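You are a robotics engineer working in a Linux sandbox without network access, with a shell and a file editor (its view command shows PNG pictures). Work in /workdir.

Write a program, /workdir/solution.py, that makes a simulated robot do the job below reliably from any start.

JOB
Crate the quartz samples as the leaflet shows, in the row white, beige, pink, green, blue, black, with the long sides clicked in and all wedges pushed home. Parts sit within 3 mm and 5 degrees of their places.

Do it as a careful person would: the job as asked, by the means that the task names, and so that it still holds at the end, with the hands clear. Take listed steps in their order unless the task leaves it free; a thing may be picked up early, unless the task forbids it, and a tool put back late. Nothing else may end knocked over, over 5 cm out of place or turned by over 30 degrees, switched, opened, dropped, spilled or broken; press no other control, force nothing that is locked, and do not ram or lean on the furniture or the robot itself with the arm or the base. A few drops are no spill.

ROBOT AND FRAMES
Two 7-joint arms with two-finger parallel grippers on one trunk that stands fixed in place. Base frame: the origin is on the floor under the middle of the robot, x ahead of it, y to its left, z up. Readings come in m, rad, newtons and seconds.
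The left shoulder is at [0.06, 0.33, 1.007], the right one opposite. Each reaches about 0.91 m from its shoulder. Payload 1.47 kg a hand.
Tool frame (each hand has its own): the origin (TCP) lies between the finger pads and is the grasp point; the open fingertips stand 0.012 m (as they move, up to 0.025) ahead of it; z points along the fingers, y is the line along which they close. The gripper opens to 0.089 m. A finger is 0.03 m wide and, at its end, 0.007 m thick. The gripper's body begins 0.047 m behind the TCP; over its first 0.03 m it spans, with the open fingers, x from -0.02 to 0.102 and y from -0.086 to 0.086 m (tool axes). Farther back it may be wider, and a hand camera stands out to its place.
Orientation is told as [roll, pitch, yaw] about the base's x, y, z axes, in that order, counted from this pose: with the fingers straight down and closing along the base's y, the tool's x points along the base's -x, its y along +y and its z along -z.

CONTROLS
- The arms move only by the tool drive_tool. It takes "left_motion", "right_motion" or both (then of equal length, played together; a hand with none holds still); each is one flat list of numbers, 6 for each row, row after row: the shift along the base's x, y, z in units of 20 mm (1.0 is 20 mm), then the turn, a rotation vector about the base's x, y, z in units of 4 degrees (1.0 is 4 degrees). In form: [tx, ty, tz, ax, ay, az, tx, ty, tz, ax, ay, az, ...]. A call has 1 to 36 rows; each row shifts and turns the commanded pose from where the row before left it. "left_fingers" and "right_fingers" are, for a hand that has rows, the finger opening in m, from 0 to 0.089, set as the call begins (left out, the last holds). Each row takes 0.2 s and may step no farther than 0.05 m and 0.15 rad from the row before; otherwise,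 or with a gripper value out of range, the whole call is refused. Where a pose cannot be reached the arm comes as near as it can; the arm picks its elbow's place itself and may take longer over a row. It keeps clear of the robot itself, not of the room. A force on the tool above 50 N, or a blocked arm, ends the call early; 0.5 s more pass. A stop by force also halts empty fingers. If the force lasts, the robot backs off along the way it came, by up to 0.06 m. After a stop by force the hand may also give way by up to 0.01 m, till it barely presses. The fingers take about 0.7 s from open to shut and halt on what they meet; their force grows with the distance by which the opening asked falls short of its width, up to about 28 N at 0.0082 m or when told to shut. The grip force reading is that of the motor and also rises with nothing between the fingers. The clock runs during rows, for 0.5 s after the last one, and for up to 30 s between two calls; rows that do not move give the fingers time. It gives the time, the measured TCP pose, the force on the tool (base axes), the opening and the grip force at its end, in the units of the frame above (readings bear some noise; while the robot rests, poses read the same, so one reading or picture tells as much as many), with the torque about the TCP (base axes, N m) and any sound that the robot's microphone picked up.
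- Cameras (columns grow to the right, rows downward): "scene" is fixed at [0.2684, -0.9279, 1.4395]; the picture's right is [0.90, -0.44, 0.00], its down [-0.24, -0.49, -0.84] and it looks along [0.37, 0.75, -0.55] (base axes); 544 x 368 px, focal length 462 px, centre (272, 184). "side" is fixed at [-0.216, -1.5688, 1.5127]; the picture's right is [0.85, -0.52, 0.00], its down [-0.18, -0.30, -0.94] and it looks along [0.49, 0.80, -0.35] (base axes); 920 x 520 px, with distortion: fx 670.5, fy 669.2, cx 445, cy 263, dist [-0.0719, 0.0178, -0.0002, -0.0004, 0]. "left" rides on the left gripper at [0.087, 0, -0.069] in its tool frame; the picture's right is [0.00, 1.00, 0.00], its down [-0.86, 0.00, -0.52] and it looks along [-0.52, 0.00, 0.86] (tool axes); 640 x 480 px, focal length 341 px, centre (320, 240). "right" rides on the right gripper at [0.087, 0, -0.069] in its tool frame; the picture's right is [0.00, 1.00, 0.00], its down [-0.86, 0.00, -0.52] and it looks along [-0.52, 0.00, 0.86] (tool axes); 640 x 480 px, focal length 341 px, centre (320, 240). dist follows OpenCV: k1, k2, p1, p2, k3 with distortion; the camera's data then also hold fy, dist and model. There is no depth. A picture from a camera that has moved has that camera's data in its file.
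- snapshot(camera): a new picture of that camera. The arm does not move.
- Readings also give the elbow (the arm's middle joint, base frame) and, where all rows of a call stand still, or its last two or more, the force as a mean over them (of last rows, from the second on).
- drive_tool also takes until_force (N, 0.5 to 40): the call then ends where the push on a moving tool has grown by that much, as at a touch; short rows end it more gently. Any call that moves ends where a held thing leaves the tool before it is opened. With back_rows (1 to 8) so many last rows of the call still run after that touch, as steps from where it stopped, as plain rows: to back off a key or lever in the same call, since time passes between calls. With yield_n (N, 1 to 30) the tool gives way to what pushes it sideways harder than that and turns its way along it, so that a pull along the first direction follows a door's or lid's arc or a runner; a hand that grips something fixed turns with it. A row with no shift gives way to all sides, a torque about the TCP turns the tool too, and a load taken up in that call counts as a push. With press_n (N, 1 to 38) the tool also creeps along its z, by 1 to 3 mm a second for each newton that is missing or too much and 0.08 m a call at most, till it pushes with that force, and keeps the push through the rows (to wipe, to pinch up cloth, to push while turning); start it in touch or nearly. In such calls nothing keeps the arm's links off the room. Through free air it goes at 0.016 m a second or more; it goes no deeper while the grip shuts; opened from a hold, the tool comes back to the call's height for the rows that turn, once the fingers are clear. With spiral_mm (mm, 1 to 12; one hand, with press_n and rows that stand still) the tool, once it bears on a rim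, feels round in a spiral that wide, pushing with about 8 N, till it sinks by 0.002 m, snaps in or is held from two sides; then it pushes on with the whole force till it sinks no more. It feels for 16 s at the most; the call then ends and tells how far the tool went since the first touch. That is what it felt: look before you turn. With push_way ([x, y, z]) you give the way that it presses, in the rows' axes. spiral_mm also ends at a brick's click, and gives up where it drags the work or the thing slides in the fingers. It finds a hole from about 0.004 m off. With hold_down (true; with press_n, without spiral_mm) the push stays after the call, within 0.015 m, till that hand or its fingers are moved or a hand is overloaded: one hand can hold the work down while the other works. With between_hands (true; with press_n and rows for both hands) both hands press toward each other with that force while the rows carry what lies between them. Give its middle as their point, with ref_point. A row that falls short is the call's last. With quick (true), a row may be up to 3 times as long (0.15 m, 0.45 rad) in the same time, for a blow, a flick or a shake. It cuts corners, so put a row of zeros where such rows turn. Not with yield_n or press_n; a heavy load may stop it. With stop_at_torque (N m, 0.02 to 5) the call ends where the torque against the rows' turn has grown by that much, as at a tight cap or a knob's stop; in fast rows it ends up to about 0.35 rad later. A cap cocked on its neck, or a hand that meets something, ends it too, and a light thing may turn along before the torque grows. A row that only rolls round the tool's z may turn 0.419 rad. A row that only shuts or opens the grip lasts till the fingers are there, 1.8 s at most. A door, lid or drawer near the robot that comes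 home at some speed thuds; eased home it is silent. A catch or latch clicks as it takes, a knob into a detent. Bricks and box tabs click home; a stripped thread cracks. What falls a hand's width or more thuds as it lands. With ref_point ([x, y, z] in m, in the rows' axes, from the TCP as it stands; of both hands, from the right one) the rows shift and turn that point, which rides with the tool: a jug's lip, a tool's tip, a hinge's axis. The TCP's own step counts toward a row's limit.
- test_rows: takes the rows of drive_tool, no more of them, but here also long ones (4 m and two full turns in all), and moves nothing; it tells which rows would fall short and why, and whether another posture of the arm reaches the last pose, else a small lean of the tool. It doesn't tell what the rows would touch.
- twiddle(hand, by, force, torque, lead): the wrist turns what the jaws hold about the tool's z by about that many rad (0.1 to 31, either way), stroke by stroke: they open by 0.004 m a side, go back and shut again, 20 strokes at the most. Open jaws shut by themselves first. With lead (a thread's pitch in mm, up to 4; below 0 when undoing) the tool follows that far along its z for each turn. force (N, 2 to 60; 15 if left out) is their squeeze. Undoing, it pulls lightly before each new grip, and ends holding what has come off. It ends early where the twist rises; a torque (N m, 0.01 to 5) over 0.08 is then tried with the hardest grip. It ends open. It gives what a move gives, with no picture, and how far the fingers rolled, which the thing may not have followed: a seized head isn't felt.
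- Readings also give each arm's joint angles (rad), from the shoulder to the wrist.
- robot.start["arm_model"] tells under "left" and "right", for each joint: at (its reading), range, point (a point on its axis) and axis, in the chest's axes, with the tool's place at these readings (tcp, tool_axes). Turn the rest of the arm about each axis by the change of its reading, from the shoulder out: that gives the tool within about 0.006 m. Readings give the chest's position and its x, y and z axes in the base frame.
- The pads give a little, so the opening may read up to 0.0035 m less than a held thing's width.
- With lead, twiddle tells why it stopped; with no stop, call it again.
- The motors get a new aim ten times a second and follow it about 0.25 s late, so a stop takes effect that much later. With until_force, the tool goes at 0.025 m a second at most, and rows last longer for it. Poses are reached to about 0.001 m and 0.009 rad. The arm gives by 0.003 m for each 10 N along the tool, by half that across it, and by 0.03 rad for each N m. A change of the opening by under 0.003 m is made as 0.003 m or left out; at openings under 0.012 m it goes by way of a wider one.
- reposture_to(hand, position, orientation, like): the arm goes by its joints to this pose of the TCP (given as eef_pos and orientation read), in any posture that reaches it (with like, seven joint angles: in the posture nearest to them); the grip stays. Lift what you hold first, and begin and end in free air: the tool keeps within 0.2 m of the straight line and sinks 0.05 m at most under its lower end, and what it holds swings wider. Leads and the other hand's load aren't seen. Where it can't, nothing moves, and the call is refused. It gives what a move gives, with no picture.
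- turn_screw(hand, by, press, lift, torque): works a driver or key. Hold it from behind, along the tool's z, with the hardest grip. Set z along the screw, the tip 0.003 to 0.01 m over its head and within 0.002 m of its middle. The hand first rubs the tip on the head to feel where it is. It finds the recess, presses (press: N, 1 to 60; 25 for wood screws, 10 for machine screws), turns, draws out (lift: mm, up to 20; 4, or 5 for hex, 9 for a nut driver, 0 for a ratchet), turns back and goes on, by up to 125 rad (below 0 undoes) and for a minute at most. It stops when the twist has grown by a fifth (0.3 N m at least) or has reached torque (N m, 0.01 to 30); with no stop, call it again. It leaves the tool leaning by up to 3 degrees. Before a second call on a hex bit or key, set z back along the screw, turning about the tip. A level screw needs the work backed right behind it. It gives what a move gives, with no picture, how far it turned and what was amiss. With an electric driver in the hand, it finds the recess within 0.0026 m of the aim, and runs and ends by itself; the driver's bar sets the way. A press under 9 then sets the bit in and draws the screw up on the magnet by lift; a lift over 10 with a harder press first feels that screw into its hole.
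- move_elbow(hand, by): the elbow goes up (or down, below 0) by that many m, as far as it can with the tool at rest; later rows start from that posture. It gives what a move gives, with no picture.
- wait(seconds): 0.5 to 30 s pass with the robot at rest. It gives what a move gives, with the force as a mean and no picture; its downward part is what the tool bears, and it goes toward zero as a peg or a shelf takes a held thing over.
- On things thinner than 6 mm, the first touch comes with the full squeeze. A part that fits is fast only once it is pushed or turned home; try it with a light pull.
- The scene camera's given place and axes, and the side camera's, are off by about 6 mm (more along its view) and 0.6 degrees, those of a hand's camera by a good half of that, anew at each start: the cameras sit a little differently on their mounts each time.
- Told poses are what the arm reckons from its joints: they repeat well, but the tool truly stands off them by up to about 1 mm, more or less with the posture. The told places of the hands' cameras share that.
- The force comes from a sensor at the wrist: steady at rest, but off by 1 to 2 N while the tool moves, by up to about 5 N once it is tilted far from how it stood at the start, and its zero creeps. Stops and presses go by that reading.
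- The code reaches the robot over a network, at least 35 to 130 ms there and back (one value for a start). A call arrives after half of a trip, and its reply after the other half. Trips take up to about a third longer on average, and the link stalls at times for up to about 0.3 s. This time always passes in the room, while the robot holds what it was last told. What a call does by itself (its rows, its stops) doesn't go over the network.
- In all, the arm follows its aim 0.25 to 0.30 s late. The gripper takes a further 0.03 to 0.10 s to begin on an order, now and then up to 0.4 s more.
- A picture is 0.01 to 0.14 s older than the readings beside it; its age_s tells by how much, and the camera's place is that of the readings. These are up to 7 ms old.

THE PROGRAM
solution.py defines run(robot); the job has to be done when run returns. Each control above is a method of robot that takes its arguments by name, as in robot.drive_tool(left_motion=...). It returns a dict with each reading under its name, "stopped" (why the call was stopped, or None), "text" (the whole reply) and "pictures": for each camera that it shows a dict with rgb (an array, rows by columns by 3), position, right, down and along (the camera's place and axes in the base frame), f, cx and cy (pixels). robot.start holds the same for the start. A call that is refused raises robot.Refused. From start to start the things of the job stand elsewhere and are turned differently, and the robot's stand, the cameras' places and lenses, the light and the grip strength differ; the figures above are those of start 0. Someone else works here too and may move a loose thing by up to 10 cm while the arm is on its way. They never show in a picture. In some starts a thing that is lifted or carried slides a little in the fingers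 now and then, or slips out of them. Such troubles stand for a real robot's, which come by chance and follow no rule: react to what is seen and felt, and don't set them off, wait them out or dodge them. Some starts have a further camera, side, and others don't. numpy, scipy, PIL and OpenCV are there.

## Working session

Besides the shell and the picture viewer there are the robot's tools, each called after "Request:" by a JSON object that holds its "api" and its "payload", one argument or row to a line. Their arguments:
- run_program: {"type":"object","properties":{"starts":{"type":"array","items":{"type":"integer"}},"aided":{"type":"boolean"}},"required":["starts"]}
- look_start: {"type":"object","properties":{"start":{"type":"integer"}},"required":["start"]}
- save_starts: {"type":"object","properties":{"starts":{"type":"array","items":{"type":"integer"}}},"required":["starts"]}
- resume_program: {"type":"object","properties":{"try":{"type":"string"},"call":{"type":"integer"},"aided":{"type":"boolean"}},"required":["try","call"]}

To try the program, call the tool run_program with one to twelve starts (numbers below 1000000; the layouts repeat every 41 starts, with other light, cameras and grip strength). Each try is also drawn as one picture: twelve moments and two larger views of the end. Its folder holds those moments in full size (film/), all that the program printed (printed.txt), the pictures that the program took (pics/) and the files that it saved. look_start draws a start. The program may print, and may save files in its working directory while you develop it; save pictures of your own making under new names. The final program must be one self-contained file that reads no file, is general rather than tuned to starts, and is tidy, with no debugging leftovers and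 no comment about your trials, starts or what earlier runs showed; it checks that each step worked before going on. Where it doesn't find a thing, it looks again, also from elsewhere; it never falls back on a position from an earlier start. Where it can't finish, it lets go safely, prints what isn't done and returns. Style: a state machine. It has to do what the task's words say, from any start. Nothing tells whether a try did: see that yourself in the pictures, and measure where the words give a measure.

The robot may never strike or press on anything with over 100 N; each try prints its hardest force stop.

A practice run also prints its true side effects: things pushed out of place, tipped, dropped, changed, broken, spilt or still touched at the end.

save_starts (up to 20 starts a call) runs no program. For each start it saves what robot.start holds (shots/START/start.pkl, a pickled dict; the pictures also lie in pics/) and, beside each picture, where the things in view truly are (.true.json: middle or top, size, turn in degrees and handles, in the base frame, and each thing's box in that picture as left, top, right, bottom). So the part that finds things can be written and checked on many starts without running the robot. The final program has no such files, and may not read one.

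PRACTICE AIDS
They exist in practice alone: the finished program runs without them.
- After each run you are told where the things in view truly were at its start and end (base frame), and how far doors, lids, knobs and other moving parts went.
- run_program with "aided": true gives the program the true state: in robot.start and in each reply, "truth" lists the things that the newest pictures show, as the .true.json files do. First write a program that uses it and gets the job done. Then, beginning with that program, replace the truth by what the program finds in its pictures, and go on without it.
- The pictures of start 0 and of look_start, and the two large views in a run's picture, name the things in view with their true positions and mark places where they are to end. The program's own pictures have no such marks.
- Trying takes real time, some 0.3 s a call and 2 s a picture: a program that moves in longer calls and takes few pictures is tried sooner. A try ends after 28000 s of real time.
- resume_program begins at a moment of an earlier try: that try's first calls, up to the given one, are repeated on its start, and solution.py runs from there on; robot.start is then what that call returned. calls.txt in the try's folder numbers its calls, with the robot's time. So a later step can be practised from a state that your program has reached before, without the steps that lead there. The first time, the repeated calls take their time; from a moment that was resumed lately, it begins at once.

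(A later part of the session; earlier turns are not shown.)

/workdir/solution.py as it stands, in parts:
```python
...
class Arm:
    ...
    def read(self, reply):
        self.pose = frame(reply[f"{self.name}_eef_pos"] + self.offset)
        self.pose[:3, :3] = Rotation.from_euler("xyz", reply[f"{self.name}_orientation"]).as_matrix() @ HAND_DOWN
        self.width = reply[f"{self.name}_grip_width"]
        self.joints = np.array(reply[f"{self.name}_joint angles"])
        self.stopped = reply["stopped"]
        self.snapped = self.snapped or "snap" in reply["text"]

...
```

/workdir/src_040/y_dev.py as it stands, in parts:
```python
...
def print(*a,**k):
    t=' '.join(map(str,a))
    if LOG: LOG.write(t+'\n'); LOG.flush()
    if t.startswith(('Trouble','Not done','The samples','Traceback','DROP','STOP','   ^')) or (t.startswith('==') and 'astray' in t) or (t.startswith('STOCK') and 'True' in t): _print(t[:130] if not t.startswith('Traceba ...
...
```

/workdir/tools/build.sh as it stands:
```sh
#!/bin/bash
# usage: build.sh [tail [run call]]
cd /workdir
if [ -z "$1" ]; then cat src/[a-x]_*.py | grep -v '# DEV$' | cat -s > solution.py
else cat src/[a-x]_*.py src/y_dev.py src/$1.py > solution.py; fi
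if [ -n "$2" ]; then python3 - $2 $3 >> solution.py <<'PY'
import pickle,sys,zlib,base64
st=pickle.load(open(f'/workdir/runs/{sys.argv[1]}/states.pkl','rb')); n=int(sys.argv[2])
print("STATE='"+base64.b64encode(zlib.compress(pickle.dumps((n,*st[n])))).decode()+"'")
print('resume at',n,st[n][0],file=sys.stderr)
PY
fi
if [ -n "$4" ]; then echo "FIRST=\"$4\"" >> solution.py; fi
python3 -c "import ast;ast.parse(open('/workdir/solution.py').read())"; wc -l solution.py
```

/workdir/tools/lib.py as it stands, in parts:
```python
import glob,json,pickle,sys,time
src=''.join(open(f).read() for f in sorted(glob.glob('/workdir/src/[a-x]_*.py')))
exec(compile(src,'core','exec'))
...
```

```bash
cd /workdir; sed -n 900,1180p solution.py
```

```text
    def reposture(self, goal):
        """Go to a pose by the joints, in the posture that leaves them the most room."""
        orientation = Rotation.from_matrix(goal[:3, :3] @ HAND_DOWN).as_euler("xyz")
        self.call("reposture_to", hand=self.name, position=(goal[:3, 3] - self.offset).tolist(),
                  orientation=orientation.tolist(), like=EASY_POSTURE.tolist())

    def raise_elbow(self):
        """An elbow that has drifted sideways would swing the shoulder round to its stop."""
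        if abs(self.joints[2]) > 30 * DEG:
            self.call("move_elbow", hand=self.name, by=0.15)

    def is_twisted(self):
        """Whether the joints have drifted from the posture that the plans count on."""
        return abs(self.joints[2]) > 70 * DEG or abs(self.side * self.joints[6] - self.roll(self.pose)) > np.pi

    def has_dropped(self):
        return self.width < self.held_width - 4 * MM

    def held_pose(self):
        return self.pose @ inverse(self.grasp)

    def is_at(self, goal, within=4 * MM):
        shift, turn = step_between(self.pose, goal)
        return np.linalg.norm(shift) < within and np.linalg.norm(turn) < 10 * within

    def stretch(self, pose):
        """Distance from the shoulder to the wrist that a tool pose asks for."""
        axis = pose[:3, 2]
        way = pose[:3, 3] - WRIST_BEHIND * axis - self.shoulder
        along = way @ axis
        return math.hypot(math.sqrt(max(way @ way - along ** 2, 0)) - WRIST_ASIDE, along)

    def bearing(self, pose):
        way = pose[:3, 3] - WRIST_BEHIND * pose[:3, 2] - self.shoulder
        return math.atan2(way[1], way[0])

    def coordinates(self, pose):
        """Position, lean and heading; the heading is unwrapped as the last joint turns."""
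        x, y, z = pose[:3, 2]
        lean = np.array([y, -x, 0]) * math.atan2(math.hypot(x, y), -z) / max(math.hypot(x, y), 1e-9)
        heading = yaw_of(frame(rotvec=-lean)[:3, :3] @ pose[:3, :3] @ HAND_DOWN)
        bearing = self.bearing(pose)
        return np.r_[pose[:3, 3], lean[:2], bearing + (heading - bearing) % (2 * np.pi)]

    def roll(self, pose):
        """Turn of the last joint from the middle of its range."""
        return self.coordinates(pose)[5] - self.bearing(pose) - np.pi

    def bend(self, pose):
        """Angle between the forearm and the hand, with the elbow up; a straight wrist makes the arm swing."""
        way = pose[:3, 3] - WRIST_BEHIND * pose[:3, 2] - self.shoulder
        dip = np.interp(np.linalg.norm(way), *FOREARM_DIP) - math.asin(unit(way)[2])
        return math.acos(pose[:3, 2] @ np.r_[math.cos(dip) * unit(way[:2]), -math.sin(dip)])

    def reaches(self, pose, stretch=FULL_STRETCH):
        return (0.27 < self.stretch(pose) < stretch and pose[0, 3] > 0.24 and self.side * pose[1, 3] > -0.3
                and pose[2, 2] < -math.cos(FULL_LEAN) and abs(self.roll(pose)) < FULL_ROLL)

    def limbs(self, pose):
        """Boxes for the wrist and the forearm at a tool pose."""
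        wrist = pose[:3, 3] - WRIST_BEHIND * pose[:3, 2]
        back = unit(self.shoulder + 0.1 * UP - wrist)
        aside = unit(np.array([-back[1], back[0], 0]))
        axes = np.array([back, aside, np.cross(back, aside)]).T
        return Boxes(np.array([wrist + 0.03 * back, wrist + 0.2 * back]), np.array([axes, axes]),
                     np.array([(0.08, 0.09, 0.055), (0.12, 0.06, 0.05)]))

    def boxes(self, pose=None, hand=None):
        pose = self.pose if pose is None else pose
        hand = hand_boxes(self.width) if hand is None else hand
        return Boxes.joined([hand.at(pose), self.limbs(pose)])

def tool_pose(coordinates):
    pose = frame(coordinates[:3], (coordinates[3], coordinates[4], 0)) @ frame(rotvec=(0, 0, coordinates[5]))
    pose[:3, :3] = pose[:3, :3] @ HAND_DOWN
    return pose

# --------------------------------------------------------------------------
# Routes
# --------------------------------------------------------------------------

class Router:
    """Finds a way between two tool poses that is in reach and clear of things."""
    SCALE = np.array([1, 1, 1, 0.25, 0.25, 0.15])
    MARGIN = 0.016
    random = np.random.default_rng(0)

    def __init__(self, arm, hand, obstacles, start, goal):
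        self.arm, self.hand, self.obstacles = arm, hand, obstacles
        self.ends = [arm.coordinates(start), arm.coordinates(goal)]
        self.end_gaps = [self.gap(start), self.gap(goal)]
        self.stretch = max(FULL_STRETCH, arm.stretch(start), arm.stretch(goal)) + 0.5 * MM
        self.roll = max(FULL_ROLL, abs(arm.roll(start)), abs(arm.roll(goal))) + 3 * DEG

    def gap(self, pose):
        return self.arm.boxes(pose, self.hand).clearance(self.obstacles, 0.04)

    def distance(self, a, b):
        return np.linalg.norm((a - b) * self.SCALE, axis=-1)

    def room(self, point):
        """Clearance beyond what is asked for here; less is asked close to either end."""
        pose = tool_pose(point)
        if (not 0.25 < self.arm.stretch(pose) < self.stretch or point[0] < 0.22
                or abs(point[5] - self.arm.bearing(pose) - np.pi) > self.roll):
            return -1
        asked = min(gap - 0.5 * MM + 0.2 * max(self.distance(point, end) - 0.025, 0)
                    for gap, end in zip(self.end_gaps, self.ends))
        return self.gap(pose) - min(asked, self.MARGIN)

    def advance(self, a, b):
        """The share of the straight way from a to b that is free."""
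        length, done, ahead = max(self.distance(a, b), 1e-9), 0.0, 0.0
        while done < 1:
            room = self.room(a + ahead * (b - a))
            if room < 0:
                break
            done, ahead = ahead, min(1.0, ahead + max(0.8 * room, 0.005) / length)
        return done

    def is_free(self, way):
        return all(self.advance(a, b) == 1 for a, b in itertools.pairwise(way))

    def over_the_top(self):
        start, goal = self.ends
        for height in max(start[2], goal[2]) + np.array([0, 0.025, 0.05, 0.08, 0.11, 0.15]):
            way = [start, np.r_[start[:2], height, start[3:]], np.r_[goal[:2], height, goal[3:]], goal]
            if self.is_free(way):
                return way
        return None

    def grow_trees(self, rounds):
        """Two random trees, one from each end, that grow till they meet."""
        trees = [[(end, None)] for end in self.ends]

        def extend(tree, target):
            nearest = int(self.distance(np.array([point for point, _ in tree]), target).argmin())
            origin = tree[nearest][0]
            share = self.advance(origin, target)
            if share < 1 and share * self.distance(origin, target) < 0.01:
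                return 0
            tree.append((origin + (share if share == 1 else 0.85 * share) * (target - origin), nearest))
            return share

        def branch(tree, index=-1):
            point, parent = tree[index]
            return [point] + ([] if parent is None else branch(tree, parent))

        for turn in range(rounds):
            own, other = trees[turn % 2], trees[1 - turn % 2]
            target = own[self.random.integers(len(own))][0] + self.random.uniform(0.2, 1) * (
                self.random.normal((-0.02, 0, 0.07, 0, -0.1, 0), (0.07, 0.09, 0.05, 0.15, 0.15, 0.2)))
            if np.hypot(*target[3:5]) < 65 * DEG and extend(own, target) and extend(other, own[-1][0]) == 1:
                return branch(trees[0])[::-1] + branch(trees[1])[1:]
        return None

    def shortened(self, way):
        short, index = [way[0]], 0
        while index < len(way) - 1:
            farther = range(len(way) - 1, index + 1, -1)
            index = next((k for k in farther if self.is_free([way[index], way[k]])), index + 1)
            short.append(way[index])
        return short

    def find(self, rounds=400):
        """Tool poses 0.2 s apart, slower near things and at corners; None if there is no way."""
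        way = self.ends if self.is_free(self.ends) else self.over_the_top() or self.grow_trees(rounds)
        if way is None:
            return None
        poses = []
        for a, b in itertools.pairwise(self.shortened(way)):
            length = max(np.linalg.norm((b - a)[:3]), 0.29 * (np.linalg.norm((b - a)[3:5]) + abs((b - a)[5])), 1e-9)
            done, pace = 0.0, 0.004
            while done < length:
                gap = self.gap(tool_pose(a + done / length * (b - a)))
                pace = min(np.clip(1.3 * gap, 0.01, 0.038), pace + 0.012, 0.012 + 0.5 * (length - done))
                done = min(length, done + pace)
                poses.append(tool_pose(a + done / length * (b - a)))
            poses.append(poses[-1])
        return poses

# --------------------------------------------------------------------------
# What is where
# --------------------------------------------------------------------------

FOUND, ABSENT = 0.47, 0.3      # shares of a part's edges that must show to find it, and to go on believing in it

@dataclass(eq=False)
class Part:
    kind: Kind
    pose: np.ndarray
    colour: str = ""
    sunk: float = 0        # shift in mm that frees it from what it stands in
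    way: tuple = (0, 0, 1)     # of that shift, in its own axes
    seated: bool = False
    fetched: bool = False
    sought: bool = False   # found again a moment ago
    astray: bool = False   # it has fallen, and neither stands in a stand nor lies upright on the bench
    misses: int = 0        # failed tries to take it up from where it is

    @property
    def boxes(self):
        return self.kind.shape.boxes.at(self.pose)

    @property
    def middle(self):
        return apply(self.pose, self.kind.shape.middle)

@dataclass(eq=False)
class Seat:
    kind: Kind
    place: np.ndarray      # from the middle of the base's top
    colour: str = ""
    part: Part = None
    tries: int = 0

    def __str__(self):
        x, y = self.place[:2, 3]
        where = ["far"] * int(x > 0) + ["near"] * int(x < 0) + ["left"] * int(y > 0) + ["right"] * int(y < 0)
        return " ".join(([self.colour] if self.colour else where) + [self.kind.name])

    def takes(self, part):
        return part.kind is self.kind and part.colour == self.colour

    def poses(self, crate):
        """The poses in which a part sits rightly here."""
        return [crate @ self.place @ spot(0, 0, 0, yaw) for yaw in ((0,) if self.kind is WEDGE else (0, 180))]

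    def entry(self, crate):
        """The way from the seat to where a part waits before it goes in."""
        if self.kind is WEDGE:
            return (crate @ self.place)[:3, :3] @ np.array([-WEDGE.sunk_in - 6, 0, WEDGE.hover]) * MM
        return (self.kind.sunk_in + self.kind.hover) * MM * UP

def leaflet_steps():
    """The seats, in the leaflet's order."""
    return ([Seat(COMB, spot(x, 0, -11, 90)) for x in (26, -26)]
            + [Seat(SAMPLE, spot(0, 82.5 - 33 * k, 8), colour) for k, colour in enumerate(ROW)]
            + [Seat(SIDE, spot(x, 0, -11, 90)) for x in (53.5, -53.5)]
            + [Seat(END, spot(0, y, 0)) for y in (-104.5, 104.5)]
            + [Seat(BATTEN, spot(x, 0, 89, 90)) for x in (26, -26)]
            + [Seat(LID, spot(0, 0, 104, 90))]
            + [Seat(WEDGE, spot(x, y, 113, yaw)) for x, yaw in ((69.5, 180), (-69.5, 0)) for y in (-55, 55)])

@dataclass
class Scene:
    station: np.ndarray    # where the base stood at first; the stands are fixed round it
    crate: np.ndarray      # where it stands now
    parts: list
    leaflet: np.ndarray = None
    surveyed: bool = False

    def at(self, x, y, z):
        return apply(self.station, np.array([x, y, z]) * MM)

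    @property
    def bench(self):
        return self.at(0, 0, BENCH_Z)[2]

    def region(self, x, y, half_depth, half_width):
        x, y, _ = self.at(x, y, 0)
        return max(x - half_depth, self.at(-290, 0, 0)[0]), x + half_depth, y - half_width, y + half_width

    def things(self, *without):
        """What stands on the bench."""
        sets = [STANDS.at(self.station), BASE.boxes.at(self.crate)]
        if self.leaflet is not None:
            sets.append(LEAFLET.boxes.at(self.leaflet))
        return Boxes.joined(sets + [part.boxes for part in self.parts if part not in without])

    def solids(self, *without):
        return Boxes.joined([BENCH.at(self.station), self.things(*without)])

    def obstacles(self, *without):
        """What the hands keep clear of; before the survey, all the room that things might take."""
        return self.solids(*without) if self.surveyed else UNSURVEYED.at(self.station)

    def move_crate(self, pose):
        for part in self.parts:
            if part.seated:
```

```bash
cd /workdir; sed -n 1180,1485p solution.py; sed -n 310,342p src/h_job.py
```

```text
            if part.seated:
                part.pose = pose @ inverse(self.crate) @ part.pose
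        self.crate = pose

    def fit_crate(self, pictures):
        """Fit the base together with the parts that sit in it without play; seek it if it has slid away."""
        tight = [part for part in self.parts if part.seated and part.kind in (COMB, SIDE, END, LID)]
        shape = Assembly([(BASE, np.eye(4))] + [(part.kind.shape, inverse(self.crate) @ part.pose) for part in tight])

        def fit_from(guess, slack, spans):
            others = [part.boxes.at(guess @ inverse(self.crate)) if part.seated else part.boxes
                      for part in self.parts if part not in tight]
            return fit_edges(shape, guess, pictures, Boxes.joined([STANDS.at(self.station)] + others), slack, spans)

        fits = [fit_from(self.crate, (1.5, 1.5, 0.7, 0, 0, 0.7), (6, 4, 2.5, 1.5, 1.5))]
        if fits[0].share < 0.45 and fits[0].count > 60:
            top, rest = (LID.shape, spot(0, 0, 104, 90)) if self.has_lid() else (BASE, np.eye(4))
            matches = outline_matches(top, rest, pictures, (*self.region(0, 0, 0.25, 0.3), self.crate[2, 3]),
                                      NOTHING, BASE_YAWS, 3)
            for guess in [self.crate] + [match @ inverse(rest) for match in matches]:
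                fits.append(fit_from(guess, (6, 6, 0.7, 0, 0, 3), WIDE_SPANS))
        return max(fits, key=lambda fit: fit.share * (fit.count > 60) + 0.05 * (fit is fits[0]))

    def has_lid(self):
        return any(part.kind is LID and part.seated for part in self.parts)

    def missing(self, kind):
        return KIT[kind] - sum(part.kind is kind for part in self.parts)

    def foreseen(self, seats, kind):
        """The scene as it will be when the turn of a kind of part has come."""
        earlier = list(itertools.takewhile(lambda seat: seat.kind is not kind, seats))
        used = {seat.kind for seat in earlier}
        return replace(self, parts=[part for part in self.parts if part.kind not in used]
                       + [Part(seat.kind, self.crate @ seat.place, seated=True) for seat in earlier])

def find_base(pictures):
    """The base's pose from the picture that shows it best; None if none does."""
    fits = []
    for picture in pictures:
        for guess in outline_matches(BASE, np.eye(4), [picture], BASE_REGION, NOTHING, BASE_YAWS, 2):
            fits.append(fit_edges(BASE, guess, [picture], NOTHING, (10, 10, 3, 0, 0, 3)))
    best = max(fits, key=lambda fit: fit.share * fit.count)
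    return best.pose if best.share > 0.65 and best.count > 70 else None

def colour_of(part, pictures, scene):
    """A sample's colour as a share of the base's; None if it doesn't show."""
    shares = []
    top = apply(scene.crate, np.array([(x, y, 0) for x in (-68, 0, 68) for y in range(-120, 121, 20)]) * MM)
    for picture in pictures:
        wood = picture.values("smooth", top, scene.solids().grown(-0.5 * MM))
        if len(wood) > 3:
            stone = skin_values([picture], "smooth", SAMPLE.shape, part.pose, scene.solids(part))
            shares += list(stone / np.median(wood, 0))
    return np.median(shares, 0) if len(shares) > 8 else None

def name_colours(scene, pictures):
    """Share out the colours that no sample has yet among the samples that have none."""
    unnamed = [part for part in scene.parts if part.kind is SAMPLE and not part.colour]
    names = [name for name in ROW if name not in [part.colour for part in scene.parts]]
    if len(unnamed) == len(names) == 1:
        unnamed[0].colour = names[0]
        return
    seen = [(part, colour) for part in unnamed if (colour := colour_of(part, pictures, scene)) is not None]
    if seen:
        ratios = np.log([[colour / ROW[name] for name in names] for _, colour in seen])
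        for row, column in zip(*linear_sum_assignment(ratios.var(2) + 0.1 * ratios.mean(2) ** 2)):
            seen[row][0].colour = names[column]

def slack_of(part, shift, turn):
    """Slack for a fit of a part that leans, stands in a stand or lies free."""
    if part.astray and np.abs(part.pose[2, :3]).max() < 0.999:
        return 1.5, 1.5, 1.5, 0.7, 0.7, 0.7
    return (shift, 2, 0.7, 0.5, 0, 2) if part.sunk and not part.astray else slack_on_floor(part.pose, shift, turn)

def is_in_view(kind, fit):
    return fit.count > 0.3 * len(kind.shape.points)

def is_room_for(part, scene, *without):
    return part.boxes.clearance(scene.solids(part, *without)) > -6.5 * MM

def find_in_stands(scene, pictures):
    """Add the parts that stand in their stands, as all do at first."""
    expected = [Part(kind, scene.station @ stand, sunk=STAND_DEPTH) for kind in STANDS_OF for stand in STANDS_OF[kind]]
    scene.parts += expected
    for part in expected:
        fit = fit_edges(part.kind.shape, part.pose, pictures, scene.solids(part), (3, 1, 0.7, 1, 0, 0.7))
        if fit.share < 0.42:
            fit = fit_along(part.kind.shape, part.pose, pictures, scene.solids(part), (3, 1, 0.7, 1, 0, 0.7))
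            part.pose = fit.pose
        if fit.share < ABSENT:
            scene.parts.remove(part)

def floor_matches(kind, rests, scene, pictures, region, floor):
    """Poses at which parts of a kind may lie on a floor: wedges by their colour, others by their outline."""
    solids, (x0, x1, y0, y1) = scene.solids(), region
    if kind is WEDGE:
        return [guess for picture in pictures for patch in red_patches(picture, floor, solids.grown(3 * MM))
                if x0 < patch[:, 0].mean() < x1 and y0 < patch[:, 1].mean() < y1
                for rest in rests for guess in wedge_matches(patch, picture, rest, floor, solids)]
    yaws = np.arange(0, 180 if kind in (BATTEN, LID, SAMPLE) else 360, 1.5 if kind is BATTEN else 2) * DEG
    return [guess for rest in rests for guess in outline_matches(
        kind.shape, rest, pictures, (*region, floor), solids.grown(2 * MM), yaws, 2 * scene.missing(kind) + 1)]

def fit_guesses(kind, guesses, scene, pictures, slack=None):
    """Fit each guess to the pictures that have it in view; without a slack, it stays level on its floor."""
    solids, fits = scene.solids(), []
    for guess in guesses:
        showing = [picture for picture in pictures if picture.contains(apply(guess, kind.shape.corners)).any()]
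        level = slack_on_floor(guess, 4, 10 if kind is WEDGE else 2)
        fits.append(fit_edges(kind.shape, guess, showing, solids, slack or level))
    return fits

def add_best(kind, fits, scene, pictures, least=FOUND):
    """Add the missing parts of a kind by the best of the fits, as far as they are good and have room."""
    added = []
    for fit in sorted(fits, key=lambda fit: (0.3 - fit.share) * fit.count ** 0.25):
        part = Part(kind, fit.pose)
        if scene.missing(kind) and fit.share > least and is_in_view(kind, fit) and is_room_for(part, scene):
            red = skin_values(pictures, "red", kind.shape, fit.pose, scene.solids())
            if kind is not WEDGE or red.sum() > max(0.5 * len(red), 10):
                scene.parts.append(part)
                added.append(part)
    return added

def find_laid_out(scene, pictures, region):
    """Find the parts as they are laid out for the job."""
    find_in_stands(scene, pictures)
    for kind in FETCHING_HOLDS:
        guesses = floor_matches(kind, kind.resting_poses()[:1], scene, pictures, region, scene.bench)
        add_best(kind, fit_guesses(kind, guesses, scene, pictures), scene, pictures)

def find_anywhere(kind, scene, pictures, region, seats, least):
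    """Find missing parts of a kind wherever they have come to rest: in stands or seats, lying or leaning."""
    places = [scene.station @ stand for stand in STANDS_OF.get(kind, ())]
    places += [scene.crate @ seat.place for seat in seats if seat.kind is kind]
    fits = [fit_along(kind.shape, place, pictures, scene.solids(), (3, 1, 2, 1.5, 1.5, 1)) for place in places]
    guesses = floor_matches(kind, kind.resting_poses(), scene, pictures, region, scene.bench)
    fits += fit_guesses(kind, guesses, scene, pictures)
    if kind is WEDGE:
        for height in (BENCH_Z + 8, BENCH_Z + 20, 0, 89, 104, 113):
            guesses += floor_matches(kind, kind.resting_poses(), scene, pictures, region, scene.at(0, 0, height)[2])
    else:
        x0, x1, y0, y1 = region
        room = Boxes.of([np.array([x0, x1, y0, y1, scene.bench, scene.bench + 0.28]) / MM])
        guesses += askew_matches(kind, pictures, room, scene.solids())
    loose = fit_guesses(kind, guesses, scene, pictures, (3, 3, 3) + (8 if kind is WEDGE else 3,) * 3)
    for part in add_best(kind, fits + [replace(fit, share=fit.share - 0.04) for fit in loose], scene, pictures, least):
        take_stock(part, scene)
        part.sought = True

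def take_stock(part, scene):
    """Note whether a part has gone astray, and what shift frees it; of two like sides, the upper counts as first."""
    if part.kind is SAMPLE and part.pose[2, 2] < 0:
        part.pose = part.pose @ turned_about(SAMPLE.shape.middle, (np.pi, 0, 0))
    if part.kind is not WEDGE and part.pose[2, 1] < 0:
        part.pose = part.pose @ spot(0, 0, 0, 180)
    foot, others = part.pose[:3, 3], scene.solids(part)
    if part.kind in STANDS_OF:
        misses = np.abs([apply(inverse(scene.station @ stand), foot) for stand in STANDS_OF[part.kind]])
        part.astray = not (part.pose[2, 2] > 0.99 and np.any(misses[:, 1:].max(1) < 3 * MM))
    else:
        underside = apply(part.pose, part.kind.shape.corners[::2])
        part.astray = bool(np.abs(underside[:, 2] - scene.bench).max() > 3.5 * MM)
        if not part.astray:
            part.pose = frame((*foot[:2], scene.bench), (0, 0, yaw_of(part.pose)))
    way = way_to_free(part.kind, part.pose, scene.crate)
    lifts = (lift for lift in range(0, 120, 2)
             if part.boxes.at(frame((lift + 4) * MM * way)).clearance(others) > 2.5 * MM)
    part.way, part.misses = way @ part.pose[:3, :3], 0
    part.sunk = next(lifts, 120) if part.astray else STAND_DEPTH * (part.kind in STANDS_OF)

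def way_to_free(kind, pose, crate):
    """How a part comes out of what it stands in: a wedge back out of its lug, a plate up along its faces."""
    if kind is WEDGE:
        misses = [distance_between(crate @ seat.place @ spot(along, 0, 0), pose)
                  for seat in leaflet_steps() if seat.kind is WEDGE for along in range(-28, 1, 4)]
        return -pose[:3, 0] + 0.1 * UP if min(misses) < 8 * MM else UP
    normal = pose[:3, 1]
    return unit(UP - normal * normal[2]) if abs(normal[2]) < 0.6 else UP

def forget_moved(scene, pictures):
    """Drop the parts, other than those in the crate, that the pictures show to be gone."""
    for part in [part for part in scene.parts if not part.seated and not part.sunk]:
        fit = fit_edges(part.kind.shape, part.pose, pictures, scene.solids(part), slack_of(part, 3, 3))
        if is_in_view(part.kind, fit):
            if fit.share < ABSENT:
                scene.parts.remove(part)
            elif fit.share > FOUND:
                part.pose = fit.pose

def viewpoints(arm, target, distances, asides, stretch=0.62):
    """Tool poses in reach from which the camera has the target in the clear part of its picture."""
    way = target - arm.shoulder
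    bearing = math.atan2(way[1], way[0])
    turn = frame(rotvec=(0, 0, bearing))[:3, :3]
    poses = []
    for roll, outward, aside in itertools.product(range(-144, 145, 36), (-20, 0, 12, 24, 36, 50), asides):
        lean = turn @ np.array([aside, -outward, 0]) * DEG
        pose = tool_pose(np.r_[0, 0, 0, lean[:2], bearing + np.pi + roll * DEG])
        for distance in distances:
            view = shifted(pose, target - apply(pose @ CAMERA_IN_TOOL, distance * unit(np.array([0, -0.22, 1]))))
            if arm.reaches(view, stretch):
                poses.append(view)
    return poses

def slope_of_view(pose, target):
    """Angle of the camera's line of sight from the vertical."""
    return math.acos(unit((pose @ CAMERA_IN_TOOL)[:3, 3] - target)[2])

# --------------------------------------------------------------------------
# Planning a grasp
# --------------------------------------------------------------------------

AWKWARD = 4.5              # a plan that costs more is better split in two

@dataclass(eq=False)
class Grip:
    pose: np.ndarray       # of the tool in the part's frame, once the fingers are shut
    width: float
    cost: float            # grows each time that a step with it fails
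    nudge: np.ndarray      # how the fingers move the part as they shut
    span: float            # what the part takes up between the fingers before that
    seats: bool = False    # whether it serves to put the part into its seat

def grip_pose(place, top, floor, turn, width):
    """The tool, turned from straight down, with what its pads cover between floor and top centred over a place."""
    pose = np.eye(4)
    pose[:3, :3] = turn[:3, :3] @ HAND_DOWN
    tip, outside = tip_ahead(width), width / 2 + 0.007
    lowest = apply(pose, [(x, y, tip) for x in (-0.013, 0.013) for y in (-outside, outside)])[:, 2].min()
    pad = apply(pose, [(x * MM, 0, tip - z * MM) for x in range(-13, 14, 2) for z in range(0, 38, 2)])
    covering = pad[pad[:, 2] <= max(lowest + top - floor, pad[:, 2].min())]
    return shifted(pose, np.r_[place - covering.mean(0)[:2], floor - lowest])

def shows_an_end(shape, pose):
    """Whether the camera of a hand at this pose has one of a shape's two ends in its picture."""
    ends = [(x, 0, shape.high[2]) for x in (shape.low[0], shape.high[0])]
    _, down, ahead = apply(inverse(pose @ CAMERA_IN_TOOL), ends).T
    return np.any(np.abs(down) < 0.67 * ahead)

@functools.cache
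def upright_grips(kind, leans=(0,)):
    """Grips on a part's two faces, from its top, by which it can go into its seat."""
    grips, width = [], kind.thickness * MM
    for (along, top, floor, cost), tilt, yaw in itertools.product(kind.holds, range(-48, 49, 8), (0, 180)):
        turn = frame(rotvec=(0, tilt * DEG, 0)) @ spot(0, 0, 0, yaw)
        pose = grip_pose((along * MM, 0), top * MM, floor * MM, turn, width)
        if abs(tilt) <= kind.tilt and hand_boxes(width + 2 * MM).at(pose).clearance(kind.shape.boxes) > 0.9 * MM:
            cost += (tilt / 25) ** 2 + 1.5 * (kind is BATTEN and not shows_an_end(kind.shape, pose))
            grips += [Grip(pose, width, cost + abs(lean), turned_about(8 * MM * UP, (lean * DEG, 0, 0)), width, True)
                      for lean in leans]
    return grips

@functools.cache
def fetching_grips(kind):
    """Grips that only have to bring an upright part nearer: slanting, off its middle, and turning it as they shut."""
    grips = []
    for (x, y, top, floor, heading, width, cost), tilt, lean, twist in itertools.product(
            FETCHING_HOLDS[kind], range(-60, 61, 10), (0, -12, 12, -24, 24), range(-45, 46, 15)):
        slope = abs(math.sin(lean * DEG))
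        span = (width + 30 * abs(math.sin(twist * DEG))) / math.cos(twist * DEG) + (top - floor) * slope
        floor += (span + 10 - width) / 2 * slope
        turn = spot(0, 0, 0, heading) @ frame(rotvec=(lean * DEG, 0, 0)) @ frame(rotvec=(0, tilt * DEG, 0))
        for yaw in (0, 180) if top - floor > 4 + width * slope and span < 80 else ():
            pose = grip_pose((x * MM, y * MM), top * MM, floor * MM, turn @ spot(0, 0, 0, yaw), width * MM)
            grips.append(Grip(pose, width * MM, cost + (tilt / 45) ** 2 + (lean / 14) ** 2 + (twist / 28) ** 2,
                              turned_about(np.array([x, y, 0]) * MM, (0, 0, twist * DEG)), span * MM))
    return grips

@functools.cache
def loose_grips(kind):
    """Grips from any side, for a part that has fallen; the deeper and the nearer to its middle, the better."""
    grips = []
    for pinch, rotvec in itertools.product(kind.pinches, Rotation.create_group("O").as_rotvec()):
        view = frame(rotvec=rotvec)
        (x0, x1), (y0, y1), (bottom, top) = np.sort(apply(view, np.reshape(pinch, (3, 2)).T).round(3), 0).T
        width, depths = (y1 - y0) * MM, {min(depth, top - bottom - 2) for depth in (6, 14, 28)}
        places = np.linspace(x0, x1, 2 * int((x1 - x0) / 36) + 3)
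        for x, depth, tilt in itertools.product(places, depths, range(-60, 61, 20)) if width < 82 * MM else ():
            place, turn = np.array([x, (y0 + y1) / 2]) * MM, frame(rotvec=(0, tilt * DEG, 0))
            pose = inverse(view) @ grip_pose(place, top * MM, (top - depth) * MM, turn, width)
            if hand_boxes(round(width + 3 * MM, 4)).at(pose).clearance(kind.shape.boxes) > 1.2 * MM:
                lever = np.linalg.norm(apply(inverse(view), np.r_[place, top * MM])[[0, 2]] - kind.shape.middle[[0, 2]])
                cost = (lever / 0.06) ** 2 + 8 / depth + (tilt / 45) ** 2 + (x in (x0, x1))
                grips.append(Grip(pose, width, cost, np.eye(4), width))
    return grips

def pushing_grips(part, way):
    """Poses of the shut fingers close behind a fallen part, from which they can push it one way."""
    grips, across = [], np.cross(UP, way)
    breadth = np.ptp(apply(part.pose, part.kind.shape.corners) @ across)
    slants = np.array([0, -20, 20, -40, 40]) * DEG
    for yaw, tilt, lean, rise, aside in itertools.product(range(0, 360, 90), slants, slants, (-2.5, 2), (0, -0.3, 0.3)):
        turn = frame(rotvec=(0, 0, math.atan2(way[1], way[0]) + yaw * DEG)) @ frame(rotvec=(lean, tilt, 0))
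        x, y, z = part.middle + aside * breadth * across
        pose = grip_pose((x, y), z + 6 * MM, z + rise * MM, turn, 0)
        while (gap := hand_boxes(0).at(pose).clearance(part.boxes)) < 4.5 * MM:
            pose = shifted(pose, (gap - 5 * MM) * way)
        if gap < 6 * MM:
            cost = 1.6 * tilt ** 2 + 3 * lean ** 2 + (rise > 0) + 8 * abs(aside)
            grips.append(Grip(inverse(part.pose) @ pose, 0, cost, np.eye(4), 0))
    return grips

@dataclass
class Plan:
        """Bring the fingers gently to their place at the part."""
        plan = self.plan
        arm, start = plan.arm, shifted(plan.pick, plan.run_up)
        plan.part.misses += 1
        arm.follow([start, shifted(plan.pick, 0.04 * unit(plan.run_up))], pace=0.015)
        if not arm.follow([plan.pick], pace=0.005, until_force=4):
            arm.nudge(MM * unit(plan.run_up))
        if not arm.is_at(plan.pick, 4.5 * MM):
            self.back_off(f"the fingers met something on their way to the {plan.part.kind.name}")

    def back_off(self, why):
        """Leave a part that could not be taken; it may have moved."""
        plan = self.plan
        plan.arm.held = None
        plan.arm.rest(3, fingers=plan.opening)
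        plan.arm.follow([shifted(plan.pick, plan.run_up)], pace=0.01)
        self.last_seen = None if plan.arm.partner.held else plan.part.middle
        raise Trouble(why)

    def grip(self):
        """Take the part, from where it rests or from the other hand."""
        plan = self.plan
        arm, part, giver = plan.arm, plan.part, plan.arm.partner
        self.close_in()
        arm.rest(3, fingers=0)
        if not -4 * MM < arm.width - plan.grip.width < max(2 * MM, plan.grip.span - plan.grip.width):
            self.back_off(f"the fingers didn't shut on the {part.kind.name}")
        miss, taken = offset_from(plan.pick, arm.pose), arm.pose
        arm.held, arm.held_width, arm.snapped = part, arm.width, False
        arm.grasp = plan.grip.pose @ frame(miss[:3] * (1, 0, 1), miss[3:] * (0, 1, 0))
        if giver.held:
            self.let_go(giver, giver.width + 0.012)
            part.pose = arm.held_pose()
```

```bash
cd /workdir; cat > tools/final.py <<'EOF'
import glob,re
parts=[]
for f in sorted(glob.glob('/workdir/src/[a-x]_*.py')):
    t=''.join(l for l in open(f) if not l.rstrip().endswith('# DEV'))
    parts.append(t.strip('\n'))
t='\n\n\n'.join(parts)+'\n'
t=re.sub(r'\n{4,}','\n\n\n',t)
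t=re.sub(r'\n\n\n(    +\S)',r'\n\n\1',t)
open('/workdir/solution.py','w').write(t)
EOF
python3 - <<'EOF'
p='/workdir/tools/build.sh'
s=open(p).read()
s=s.replace("""cat src/[a-x]_*.py | grep -v '# DEV$' | cat -s > solution.py""","python3 tools/final.py")
open(p,'w').write(s)
EOF
tools/build.sh; grep -n "DEV\|debug\|print(" solution.py; python3 -m pyflakes solution.py 2>&1 | head; python3 -m pycodestyle --max-line-length=120 solution.py 2>&1 | head; awk 'length>120' solution.py | wc -l; grep -n -B4 -A4 "^# An arm\|^# The job, as\|^# Moving about" solution.py; python3 -c "
import sys; sys.path.insert(0,'/workdir'); import solution; print('ok')"; rm -rf __pycache__
```

```text
2543 solution.py
2084:                print(f"Trouble in {state.__name__}: {trouble}")
2090:        print(f"Not done: {undone}." if undone else "The samples are crated.")
python3.13: No module named pyflakes
python3.13: No module named pycodestyle
0
896-    return None if best[1] is None else station @ best[1] @ LEAFLET_LEAN
897-
898-
899-# --------------------------------------------------------------------------
900:# An arm
901-# --------------------------------------------------------------------------
902-
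903-class Arm:
904-    """Moves one arm and keeps its latest readings."""
--
1899-    return min(filter(None, plans), key=lambda plan: plan.cost, default=None)
1900-
1901-
1902-# --------------------------------------------------------------------------
1903:# Moving about and looking
1904-# --------------------------------------------------------------------------
1905-
1906-class Trouble(Exception):
1907-    """A step did not work."""
--
2043-        return fit
2044-
2045-
2046-# --------------------------------------------------------------------------
2047:# The job, as a state machine: each state does its step and returns the next state
2048-# --------------------------------------------------------------------------
2049-
2050-SURVEY = [((-70, 160), (140, 130), (120, 430), (-70, 450)), ((-70, -140), (150, -130), (20, -430))]
2051-WHOLE_BENCH = (0, 0, 0.34, 0.64)
ok
```

Request:
{"api": "run_program", "payload": {
  "starts": [402,411,419,427,433,446]
}}

```text
start 402: the program ran to its end; ended at 936 s after 390 calls; force stops 0; side effects: none; picture: runs/041_start402/film.png
truly, at the start (base frame, m): notched comb middle [0.5, -0.08, 0.766], turned -90.0 degrees; short crate end middle [0.562, 0.23, 0.798], turned 0.0 degrees; padded batten middle [0.641, 0.178, 0.747], turned -2.0 degrees; notched comb middle [0.544, -0.08, 0.766], turned -90.0 degrees; short crate end middle [0.738, 0.23, 0.798], turned 0.0 degrees; padded batten middle [0.456, 0.06, 0.747], turned 86.0 degrees; white quartz sample middle [0.675, -0.295, 0.786], turned -90.0 degrees; beige quartz sample middle [0.525, -0.295, 0.786], turned -90.0 degrees; pink quartz sample middle [0.775, -0.295, 0.786], turned -90.0 degrees; green quartz sample middle [0.575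, -0.295, 0.786], turned -90.0 degrees; blue quartz sample middle [0.725, -0.295, 0.786], turned -90.0 degrees; black quartz sample middle [0.625, -0.295, 0.786], turned -90.0 degrees; slotted crate lid middle [0.638, -0.517, 0.753], turned -111.0 degrees; red crate wedge middle [0.548, 0.103, 0.75], turned -127.0 degrees; red crate wedge middle [0.814, 0.09, 0.75], turned 47.0 degrees; red crate wedge middle [0.477, -0.319, 0.75], turned 18.0 degrees
truly, at the end (base frame, m): notched comb middle [0.649, -0.08, 0.785], turned -90.0 degrees; short crate end middle [0.675, -0.184, 0.828], turned 0.0 degrees; padded batten middle [0.701, -0.078, 0.872], turned 90.0 degrees; notched comb middle [0.7, -0.08, 0.785], turned -90.0 degrees; short crate end middle [0.675, 0.025, 0.828], turned 0.0 degrees; padded batten middle [0.649, -0.08, 0.872], turned -90.0 degrees; white quartz sample middle [0.675, 0.002, 0.824], turned 180.0 degrees; beige quartz sample middle [0.675, -0.03, 0.824], turned 180.0 degrees; pink quartz sample middle [0.676, -0.063, 0.824], turned -180.0 degrees; green quartz sample middle [0.675, -0.097, 0.824], turned 0.0 degrees; blue quartz sample middle [0.675, -0.129, 0.824], turned 0.0 degrees; black quartz sample middle [0.675, -0.162, 0.824], turned 0.0 degrees; slotted crate lid middle [0.675, -0.079, 0.894], turned -90.0 degrees; red crate wedge middle [0.62, -0.025, 0.899], turned -90.0 degrees; red crate wedge middle [0.621, -0.134, 0.899], turned -90.0 degrees; red crate wedge middle [0.729, -0.025, 0.899], turned 90.0 degrees
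The samples are crated.

start 411: the program ran to its end; ended at 934 s after 382 calls; force stops 0; side effects: none; picture: runs/041_start411/film.png
truly, at the start (base frame, m): notched comb middle [0.45, 0.02, 0.766], turned -90.0 degrees; short crate end middle [0.512, 0.33, 0.798], turned 0.0 degrees; padded batten middle [0.65, 0.51, 0.747], turned 164.0 degrees; notched comb middle [0.494, 0.02, 0.766], turned -90.0 degrees; short crate end middle [0.688, 0.33, 0.798], turned 0.0 degrees; padded batten middle [0.787, 0.181, 0.747], turned 67.0 degrees; white quartz sample middle [0.625, -0.195, 0.786], turned -90.0 degrees; beige quartz sample middle [0.475, -0.195, 0.786], turned -90.0 degrees; pink quartz sample middle [0.725, -0.195, 0.786], turned -90.0 degrees; green quartz sample middle [0.525, -0.195, 0.786], turned -90.0 degrees; blue quartz sample middle [0.675, -0.195, 0.786], turned -90.0 degrees; black quartz sample middle [0.575, -0.195, 0.786], turned -90.0 degrees; slotted crate lid middle [0.613, -0.396, 0.753], turned -177.0 degrees; red crate wedge middle [0.41, -0.037, 0.75], turned 178.0 degrees; red crate wedge middle [0.657, 0.229, 0.75], turned 60.0 degrees; red crate wedge middle [0.502, 0.205, 0.75], turned -8.0 degrees
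truly, at the end (base frame, m): notched comb middle [0.599, 0.02, 0.785], turned -90.0 degrees; short crate end middle [0.625, 0.125, 0.828], turned 0.0 degrees; notched comb middle [0.651, 0.02, 0.785], turned -90.0 degrees; short crate end middle [0.625, -0.084, 0.828], turned 0.0 degrees; padded batten middle [0.651, 0.02, 0.872], turned -90.0 degrees; white quartz sample middle [0.625, 0.102, 0.824], turned -180.0 degrees; beige quartz sample middle [0.625, 0.069, 0.824], turned 0.0 degrees; pink quartz sample middle [0.626, 0.036, 0.824], turned -180.0 degrees; green quartz sample middle [0.626, 0.004, 0.824], turned 0.0 degrees; blue quartz sample middle [0.625, -0.029, 0.824], turned 0.0 degrees; black quartz sample middle [0.626, -0.062, 0.824], turned 0.0 degrees; slotted crate lid middle [0.625, 0.02, 0.894], turned -90.0 degrees; red crate wedge middle [0.679, -0.034, 0.899], turned 90.0 degrees; red crate wedge middle [0.679, 0.075, 0.899], turned 90.0 degrees; red crate wedge middle [0.571, -0.035, 0.899], turned -90.0 degrees; red crate wedge middle [0.571, 0.075, 0.899], turned -90.0 degrees
The samples are crated.

start 419: the program ran to its end; ended at 1436 s after 592 calls; force stops 0; side effects: none; picture: runs/041_start419/film.png
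truly, at the start (base frame, m): notched comb middle [0.4, -0.03, 0.766], turned -90.0 degrees; short crate end middle [0.462, 0.28, 0.798], turned 0.0 degrees; padded batten middle [0.623, 0.443, 0.747], turned 173.0 degrees; notched comb middle [0.444, -0.03, 0.766], turned -90.0 degrees; short crate end middle [0.638, 0.28, 0.798], turned 0.0 degrees; padded batten middle [0.723, 0.072, 0.747], turned -82.0 degrees; white quartz sample middle [0.575, -0.245, 0.786], turned -90.0 degrees; beige quartz sample middle [0.425, -0.245, 0.786], turned -90.0 degrees; pink quartz sample middle [0.675, -0.245, 0.786], turned -90.0 degrees; green quartz sample middle [0.475, -0.245, 0.786], turned -90.0 degrees; blue quartz sample middle [0.625, -0.245, 0.786], turned -90.0 degrees; black quartz sample middle [0.525, -0.245, 0.786], turned -90.0 degrees; slotted crate lid middle [0.565, -0.483, 0.753], turned -118.0 degrees; red crate wedge middle [0.416, 0.459, 0.75], turned 167.0 degrees; red crate wedge middle [0.659, 0.147, 0.75], turned -172.0 degrees; red crate wedge middle [0.426, 0.119, 0.75], turned 88.0 degrees
truly, at the end (base frame, m): notched comb middle [0.549, -0.03, 0.785], turned -90.0 degrees; short crate end middle [0.575, 0.074, 0.828], turned 0.0 degrees; padded batten middle [0.549, -0.031, 0.872], turned 90.0 degrees; notched comb middle [0.601, -0.03, 0.785], turned -90.0 degrees; short crate end middle [0.574, -0.135, 0.828], turned 0.0 degrees; padded batten middle [0.601, -0.03, 0.872], turned -90.0 degrees; white quartz sample middle [0.576, 0.053, 0.824], turned 0.0 degrees; beige quartz sample middle [0.576, 0.019, 0.824], turned 0.0 degrees; pink quartz sample middle [0.576, -0.014, 0.824], turned 0.0 degrees; green quartz sample middle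 [0.575, -0.046, 0.824], turned -1.0 degrees; blue quartz sample middle [0.576, -0.079, 0.824], turned 0.0 degrees; black quartz sample middle [0.576, -0.113, 0.824], turned -1.0 degrees; slotted crate lid middle [0.575, -0.031, 0.894], turned 90.0 degrees; red crate wedge middle [0.521, 0.024, 0.899], turned -91.0 degrees; red crate wedge middle [0.52, -0.086, 0.899], turned -90.0 degrees; red crate wedge middle [0.629, -0.086, 0.899], turned 89.0 degrees
Trouble in check: the lid isn't in its place
Trouble in lower: the lid doesn't go in
Trouble in inspect: the far batten isn't in its place
The samples are crated.

start 427: the program ran to its end; ended at 1170 s after 457 calls; force stops 0; side effects: none; picture: runs/041_start427/film.png
truly, at the start (base frame, m): notched comb middle [0.45, -0.08, 0.766], turned -90.0 degrees; short crate end middle [0.512, 0.23, 0.798], turned 0.0 degrees; padded batten middle [0.668, 0.173, 0.747], turned -4.0 degrees; notched comb middle [0.494, -0.08, 0.766], turned -90.0 degrees; short crate end middle [0.688, 0.23, 0.798], turned 0.0 degrees; padded batten middle [0.684, 0.102, 0.747], turned -2.0 degrees; white quartz sample middle [0.625, -0.295, 0.786], turned -90.0 degrees; beige quartz sample middle [0.475, -0.295, 0.786], turned -90.0 degrees; pink quartz sample middle [0.725, -0.295, 0.786], turned -90.0 degrees; green quartz sample middle [0.525, -0.295, 0.786], turned -90.0 degrees; blue quartz sample middle [0.675, -0.295, 0.786], turned -90.0 degrees; black quartz sample middle [0.575, -0.295, 0.786], turned -90.0 degrees; slotted crate lid middle [0.608, -0.539, 0.753], turned 127.0 degrees; red crate wedge middle [0.462, 0.158, 0.75], turned -97.0 degrees; red crate wedge middle [0.813, 0.028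, 0.75], turned 55.0 degrees; red crate wedge middle [0.508, 0.071, 0.75], turned 175.0 degrees
truly, at the end (base frame, m): notched comb middle [0.599, -0.08, 0.785], turned -90.0 degrees; short crate end middle [0.625, -0.184, 0.828], turned 0.0 degrees; padded batten middle [0.599, -0.08, 0.872], turned 90.0 degrees; notched comb middle [0.651, -0.08, 0.785], turned -90.0 degrees; short crate end middle [0.625, 0.025, 0.828], turned 0.0 degrees; padded batten middle [0.651, -0.081, 0.872], turned -90.0 degrees; white quartz sample middle [0.626, 0.003, 0.824], turned 180.0 degrees; beige quartz sample middle [0.626, -0.03, 0.824], turned 0.0 degrees; pink quartz sample middle [0.626, -0.064, 0.824], turned 0.0 degrees; green quartz sample middle [0.625, -0.096, 0.824], turned 0.0 degrees; blue quartz sample middle [0.626, -0.129, 0.824], turned 0.0 degrees; black quartz sample middle [0.626, -0.162, 0.824], turned 0.0 degrees; slotted crate lid middle [0.625, -0.08, 0.894], turned 90.0 degrees; red crate wedge middle [0.571, -0.134, 0.899], turned -90.0 degrees; red crate wedge middle [0.679, -0.025, 0.899], turned 90.0 degrees; red crate wedge middle [0.571, -0.024, 0.899], turned -90.0 degrees
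Trouble in carry: stopped on the way: stopped in row 5 (left hand): the held thing left the tool; the commanded pose is now the measured one
Trouble in grip: the fingers didn't shut on the wedge
The samples are crated.

start 433: the program ran to its end; ended at 1161 s after 455 calls; force stops 0; side effects: none; picture: runs/041_start433/film.png
truly, at the start (base frame, m): notched comb middle [0.4, 0.02, 0.766], turned -90.0 degrees; short crate end middle [0.462, 0.33, 0.798], turned 0.0 degrees; padded batten middle [0.54, 0.282, 0.747], turned 3.0 degrees; notched comb middle [0.444, 0.02, 0.766], turned -90.0 degrees; short crate end middle [0.638, 0.33, 0.798], turned 0.0 degrees; padded batten middle [0.638, 0.229, 0.747], turned 9.0 degrees; white quartz sample middle [0.575, -0.195, 0.786], turned -90.0 degrees; beige quartz sample middle [0.425, -0.195, 0.786], turned -90.0 degrees; pink quartz sample middle [0.675, -0.195, 0.786], turned -90.0 degrees; green quartz sample middle [0.475, -0.195, 0.786], turned -90.0 degrees; blue quartz sample middle [0.625, -0.195, 0.786], turned -90.0 degrees; black quartz sample middle [0.525, -0.195, 0.786], turned -90.0 degrees; slotted crate lid middle [0.53, -0.391, 0.753], turned 7.0 degrees; red crate wedge middle [0.572, 0.499, 0.75], turned 118.0 degrees; red crate wedge middle [0.352, 0.137, 0.75], turned 2.0 degrees; red crate wedge middle [0.484, 0.225, 0.75], turned -40.0 degrees
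truly, at the end (base frame, m): notched comb middle [0.549, 0.02, 0.785], turned -89.0 degrees; short crate end middle [0.574, 0.124, 0.828], turned 0.0 degrees; padded batten middle [0.549, 0.019, 0.872], turned -90.0 degrees; notched comb middle [0.601, 0.02, 0.785], turned -90.0 degrees; short crate end middle [0.575, -0.084, 0.828], turned 0.0 degrees; padded batten middle [0.601, 0.019, 0.872], turned 90.0 degrees; white quartz sample middle [0.576, 0.102, 0.824], turned 180.0 degrees; beige quartz sample middle [0.575, 0.069, 0.824], turned 0.0 degrees; pink quartz sample middle [0.576, 0.036, 0.824], turned 0.0 degrees; green quartz sample middle [0.575, 0.003, 0.824], turned 0.0 degrees; blue quartz sample middle [0.576, -0.029, 0.824], turned 0.0 degrees; black quartz sample middle [0.575, -0.063, 0.824], turned -1.0 degrees; slotted crate lid middle [0.574, 0.02, 0.894], turned 90.0 degrees; red crate wedge middle [0.628, 0.074, 0.899], turned 90.0 degrees; red crate wedge middle [0.521, 0.074, 0.899], turned -90.0 degrees; red crate wedge middle [0.521, -0.035, 0.899], turned -89.0 degrees
The samples are crated.

start 446: the program ran to its end; ended at 2432 s after 1039 calls; force stops 0; side effects: none; picture: runs/041_start446/film.png
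truly, at the start (base frame, m): notched comb middle [0.4, -0.03, 0.766], turned -90.0 degrees; short crate end middle [0.462, 0.28, 0.798], turned 0.0 degrees; padded batten middle [0.638, 0.224, 0.747], turned 174.0 degrees; notched comb middle [0.444, -0.03, 0.766], turned -90.0 degrees; short crate end middle [0.638, 0.28, 0.798], turned 0.0 degrees; padded batten middle [0.682, 0.151, 0.747], turned 12.0 degrees; white quartz sample middle [0.575, -0.245, 0.786], turned -90.0 degrees; beige quartz sample middle [0.425, -0.245, 0.786], turned -90.0 degrees; pink quartz sample middle [0.675, -0.245, 0.786], turned -90.0 degrees; green quartz sample middle [0.475, -0.245, 0.786], turned -90.0 degrees; blue quartz sample middle [0.625, -0.245, 0.786], turned -90.0 degrees; black quartz sample middle [0.525, -0.245, 0.786], turned -90.0 degrees; slotted crate lid middle [0.603, -0.495, 0.753], turned 9.0 degrees; red crate wedge middle [0.339, -0.021, 0.75], turned 15.0 degrees; red crate wedge middle [0.433, 0.213, 0.75], turned 149.0 degrees; red crate wedge middle [0.44, 0.136, 0.75], turned 104.0 degrees
truly, at the end (base frame, m): notched comb middle [0.539, -0.023, 0.785], turned -94.0 degrees; short crate end middle [0.463, 0.281, 0.798], turned 0.0 degrees; padded batten middle [0.638, 0.224, 0.747], turned 174.0 degrees; notched comb middle [0.591, -0.027, 0.785], turned -95.0 degrees; short crate end middle [0.639, 0.28, 0.798], turned 0.0 degrees; padded batten middle [0.682, 0.151, 0.747], turned 12.0 degrees; white quartz sample middle [0.572, 0.058, 0.824], turned -4.0 degrees; beige quartz sample middle [0.57, 0.025, 0.824], turned -4.0 degrees; pink quartz sample middle [0.567, -0.008, 0.824], turned -5.0 degrees; green quartz sample middle [0.564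, -0.041, 0.824], turned -5.0 degrees; blue quartz sample middle [0.562, -0.074, 0.824], turned -5.0 degrees; black quartz sample middle [0.559, -0.107, 0.824], turned -5.0 degrees; slotted crate lid middle [0.603, -0.495, 0.753], turned 9.0 degrees; red crate wedge middle [0.339, -0.021, 0.75], turned 15.0 degrees; red crate wedge middle [0.433, 0.213, 0.75], turned 149.0 degrees; red crate wedge middle [0.44, 0.136, 0.75], turned 104.0 degrees
Trouble in lower: the end doesn't go in
Trouble in lower: the end doesn't go in
Trouble in lower: the end doesn't go in
Trouble in lower: the end doesn't go in
Trouble in lower: the end doesn't go in
Trouble in inspect: the black sample isn't in its place
Trouble in lower: the end doesn't go in
Trouble in lower: the end doesn't go in
Trouble in lower: the end doesn't go in
Trouble in lower: the end doesn't go in
Trouble in lower: the end doesn't go in
Trouble in lower: the end doesn't go in
Trouble in lower: the end doesn't go in
Not done: right end, left end, far batten, near batten, lid, far right wedge, far left wedge, near right wedge, near left wedge.
```

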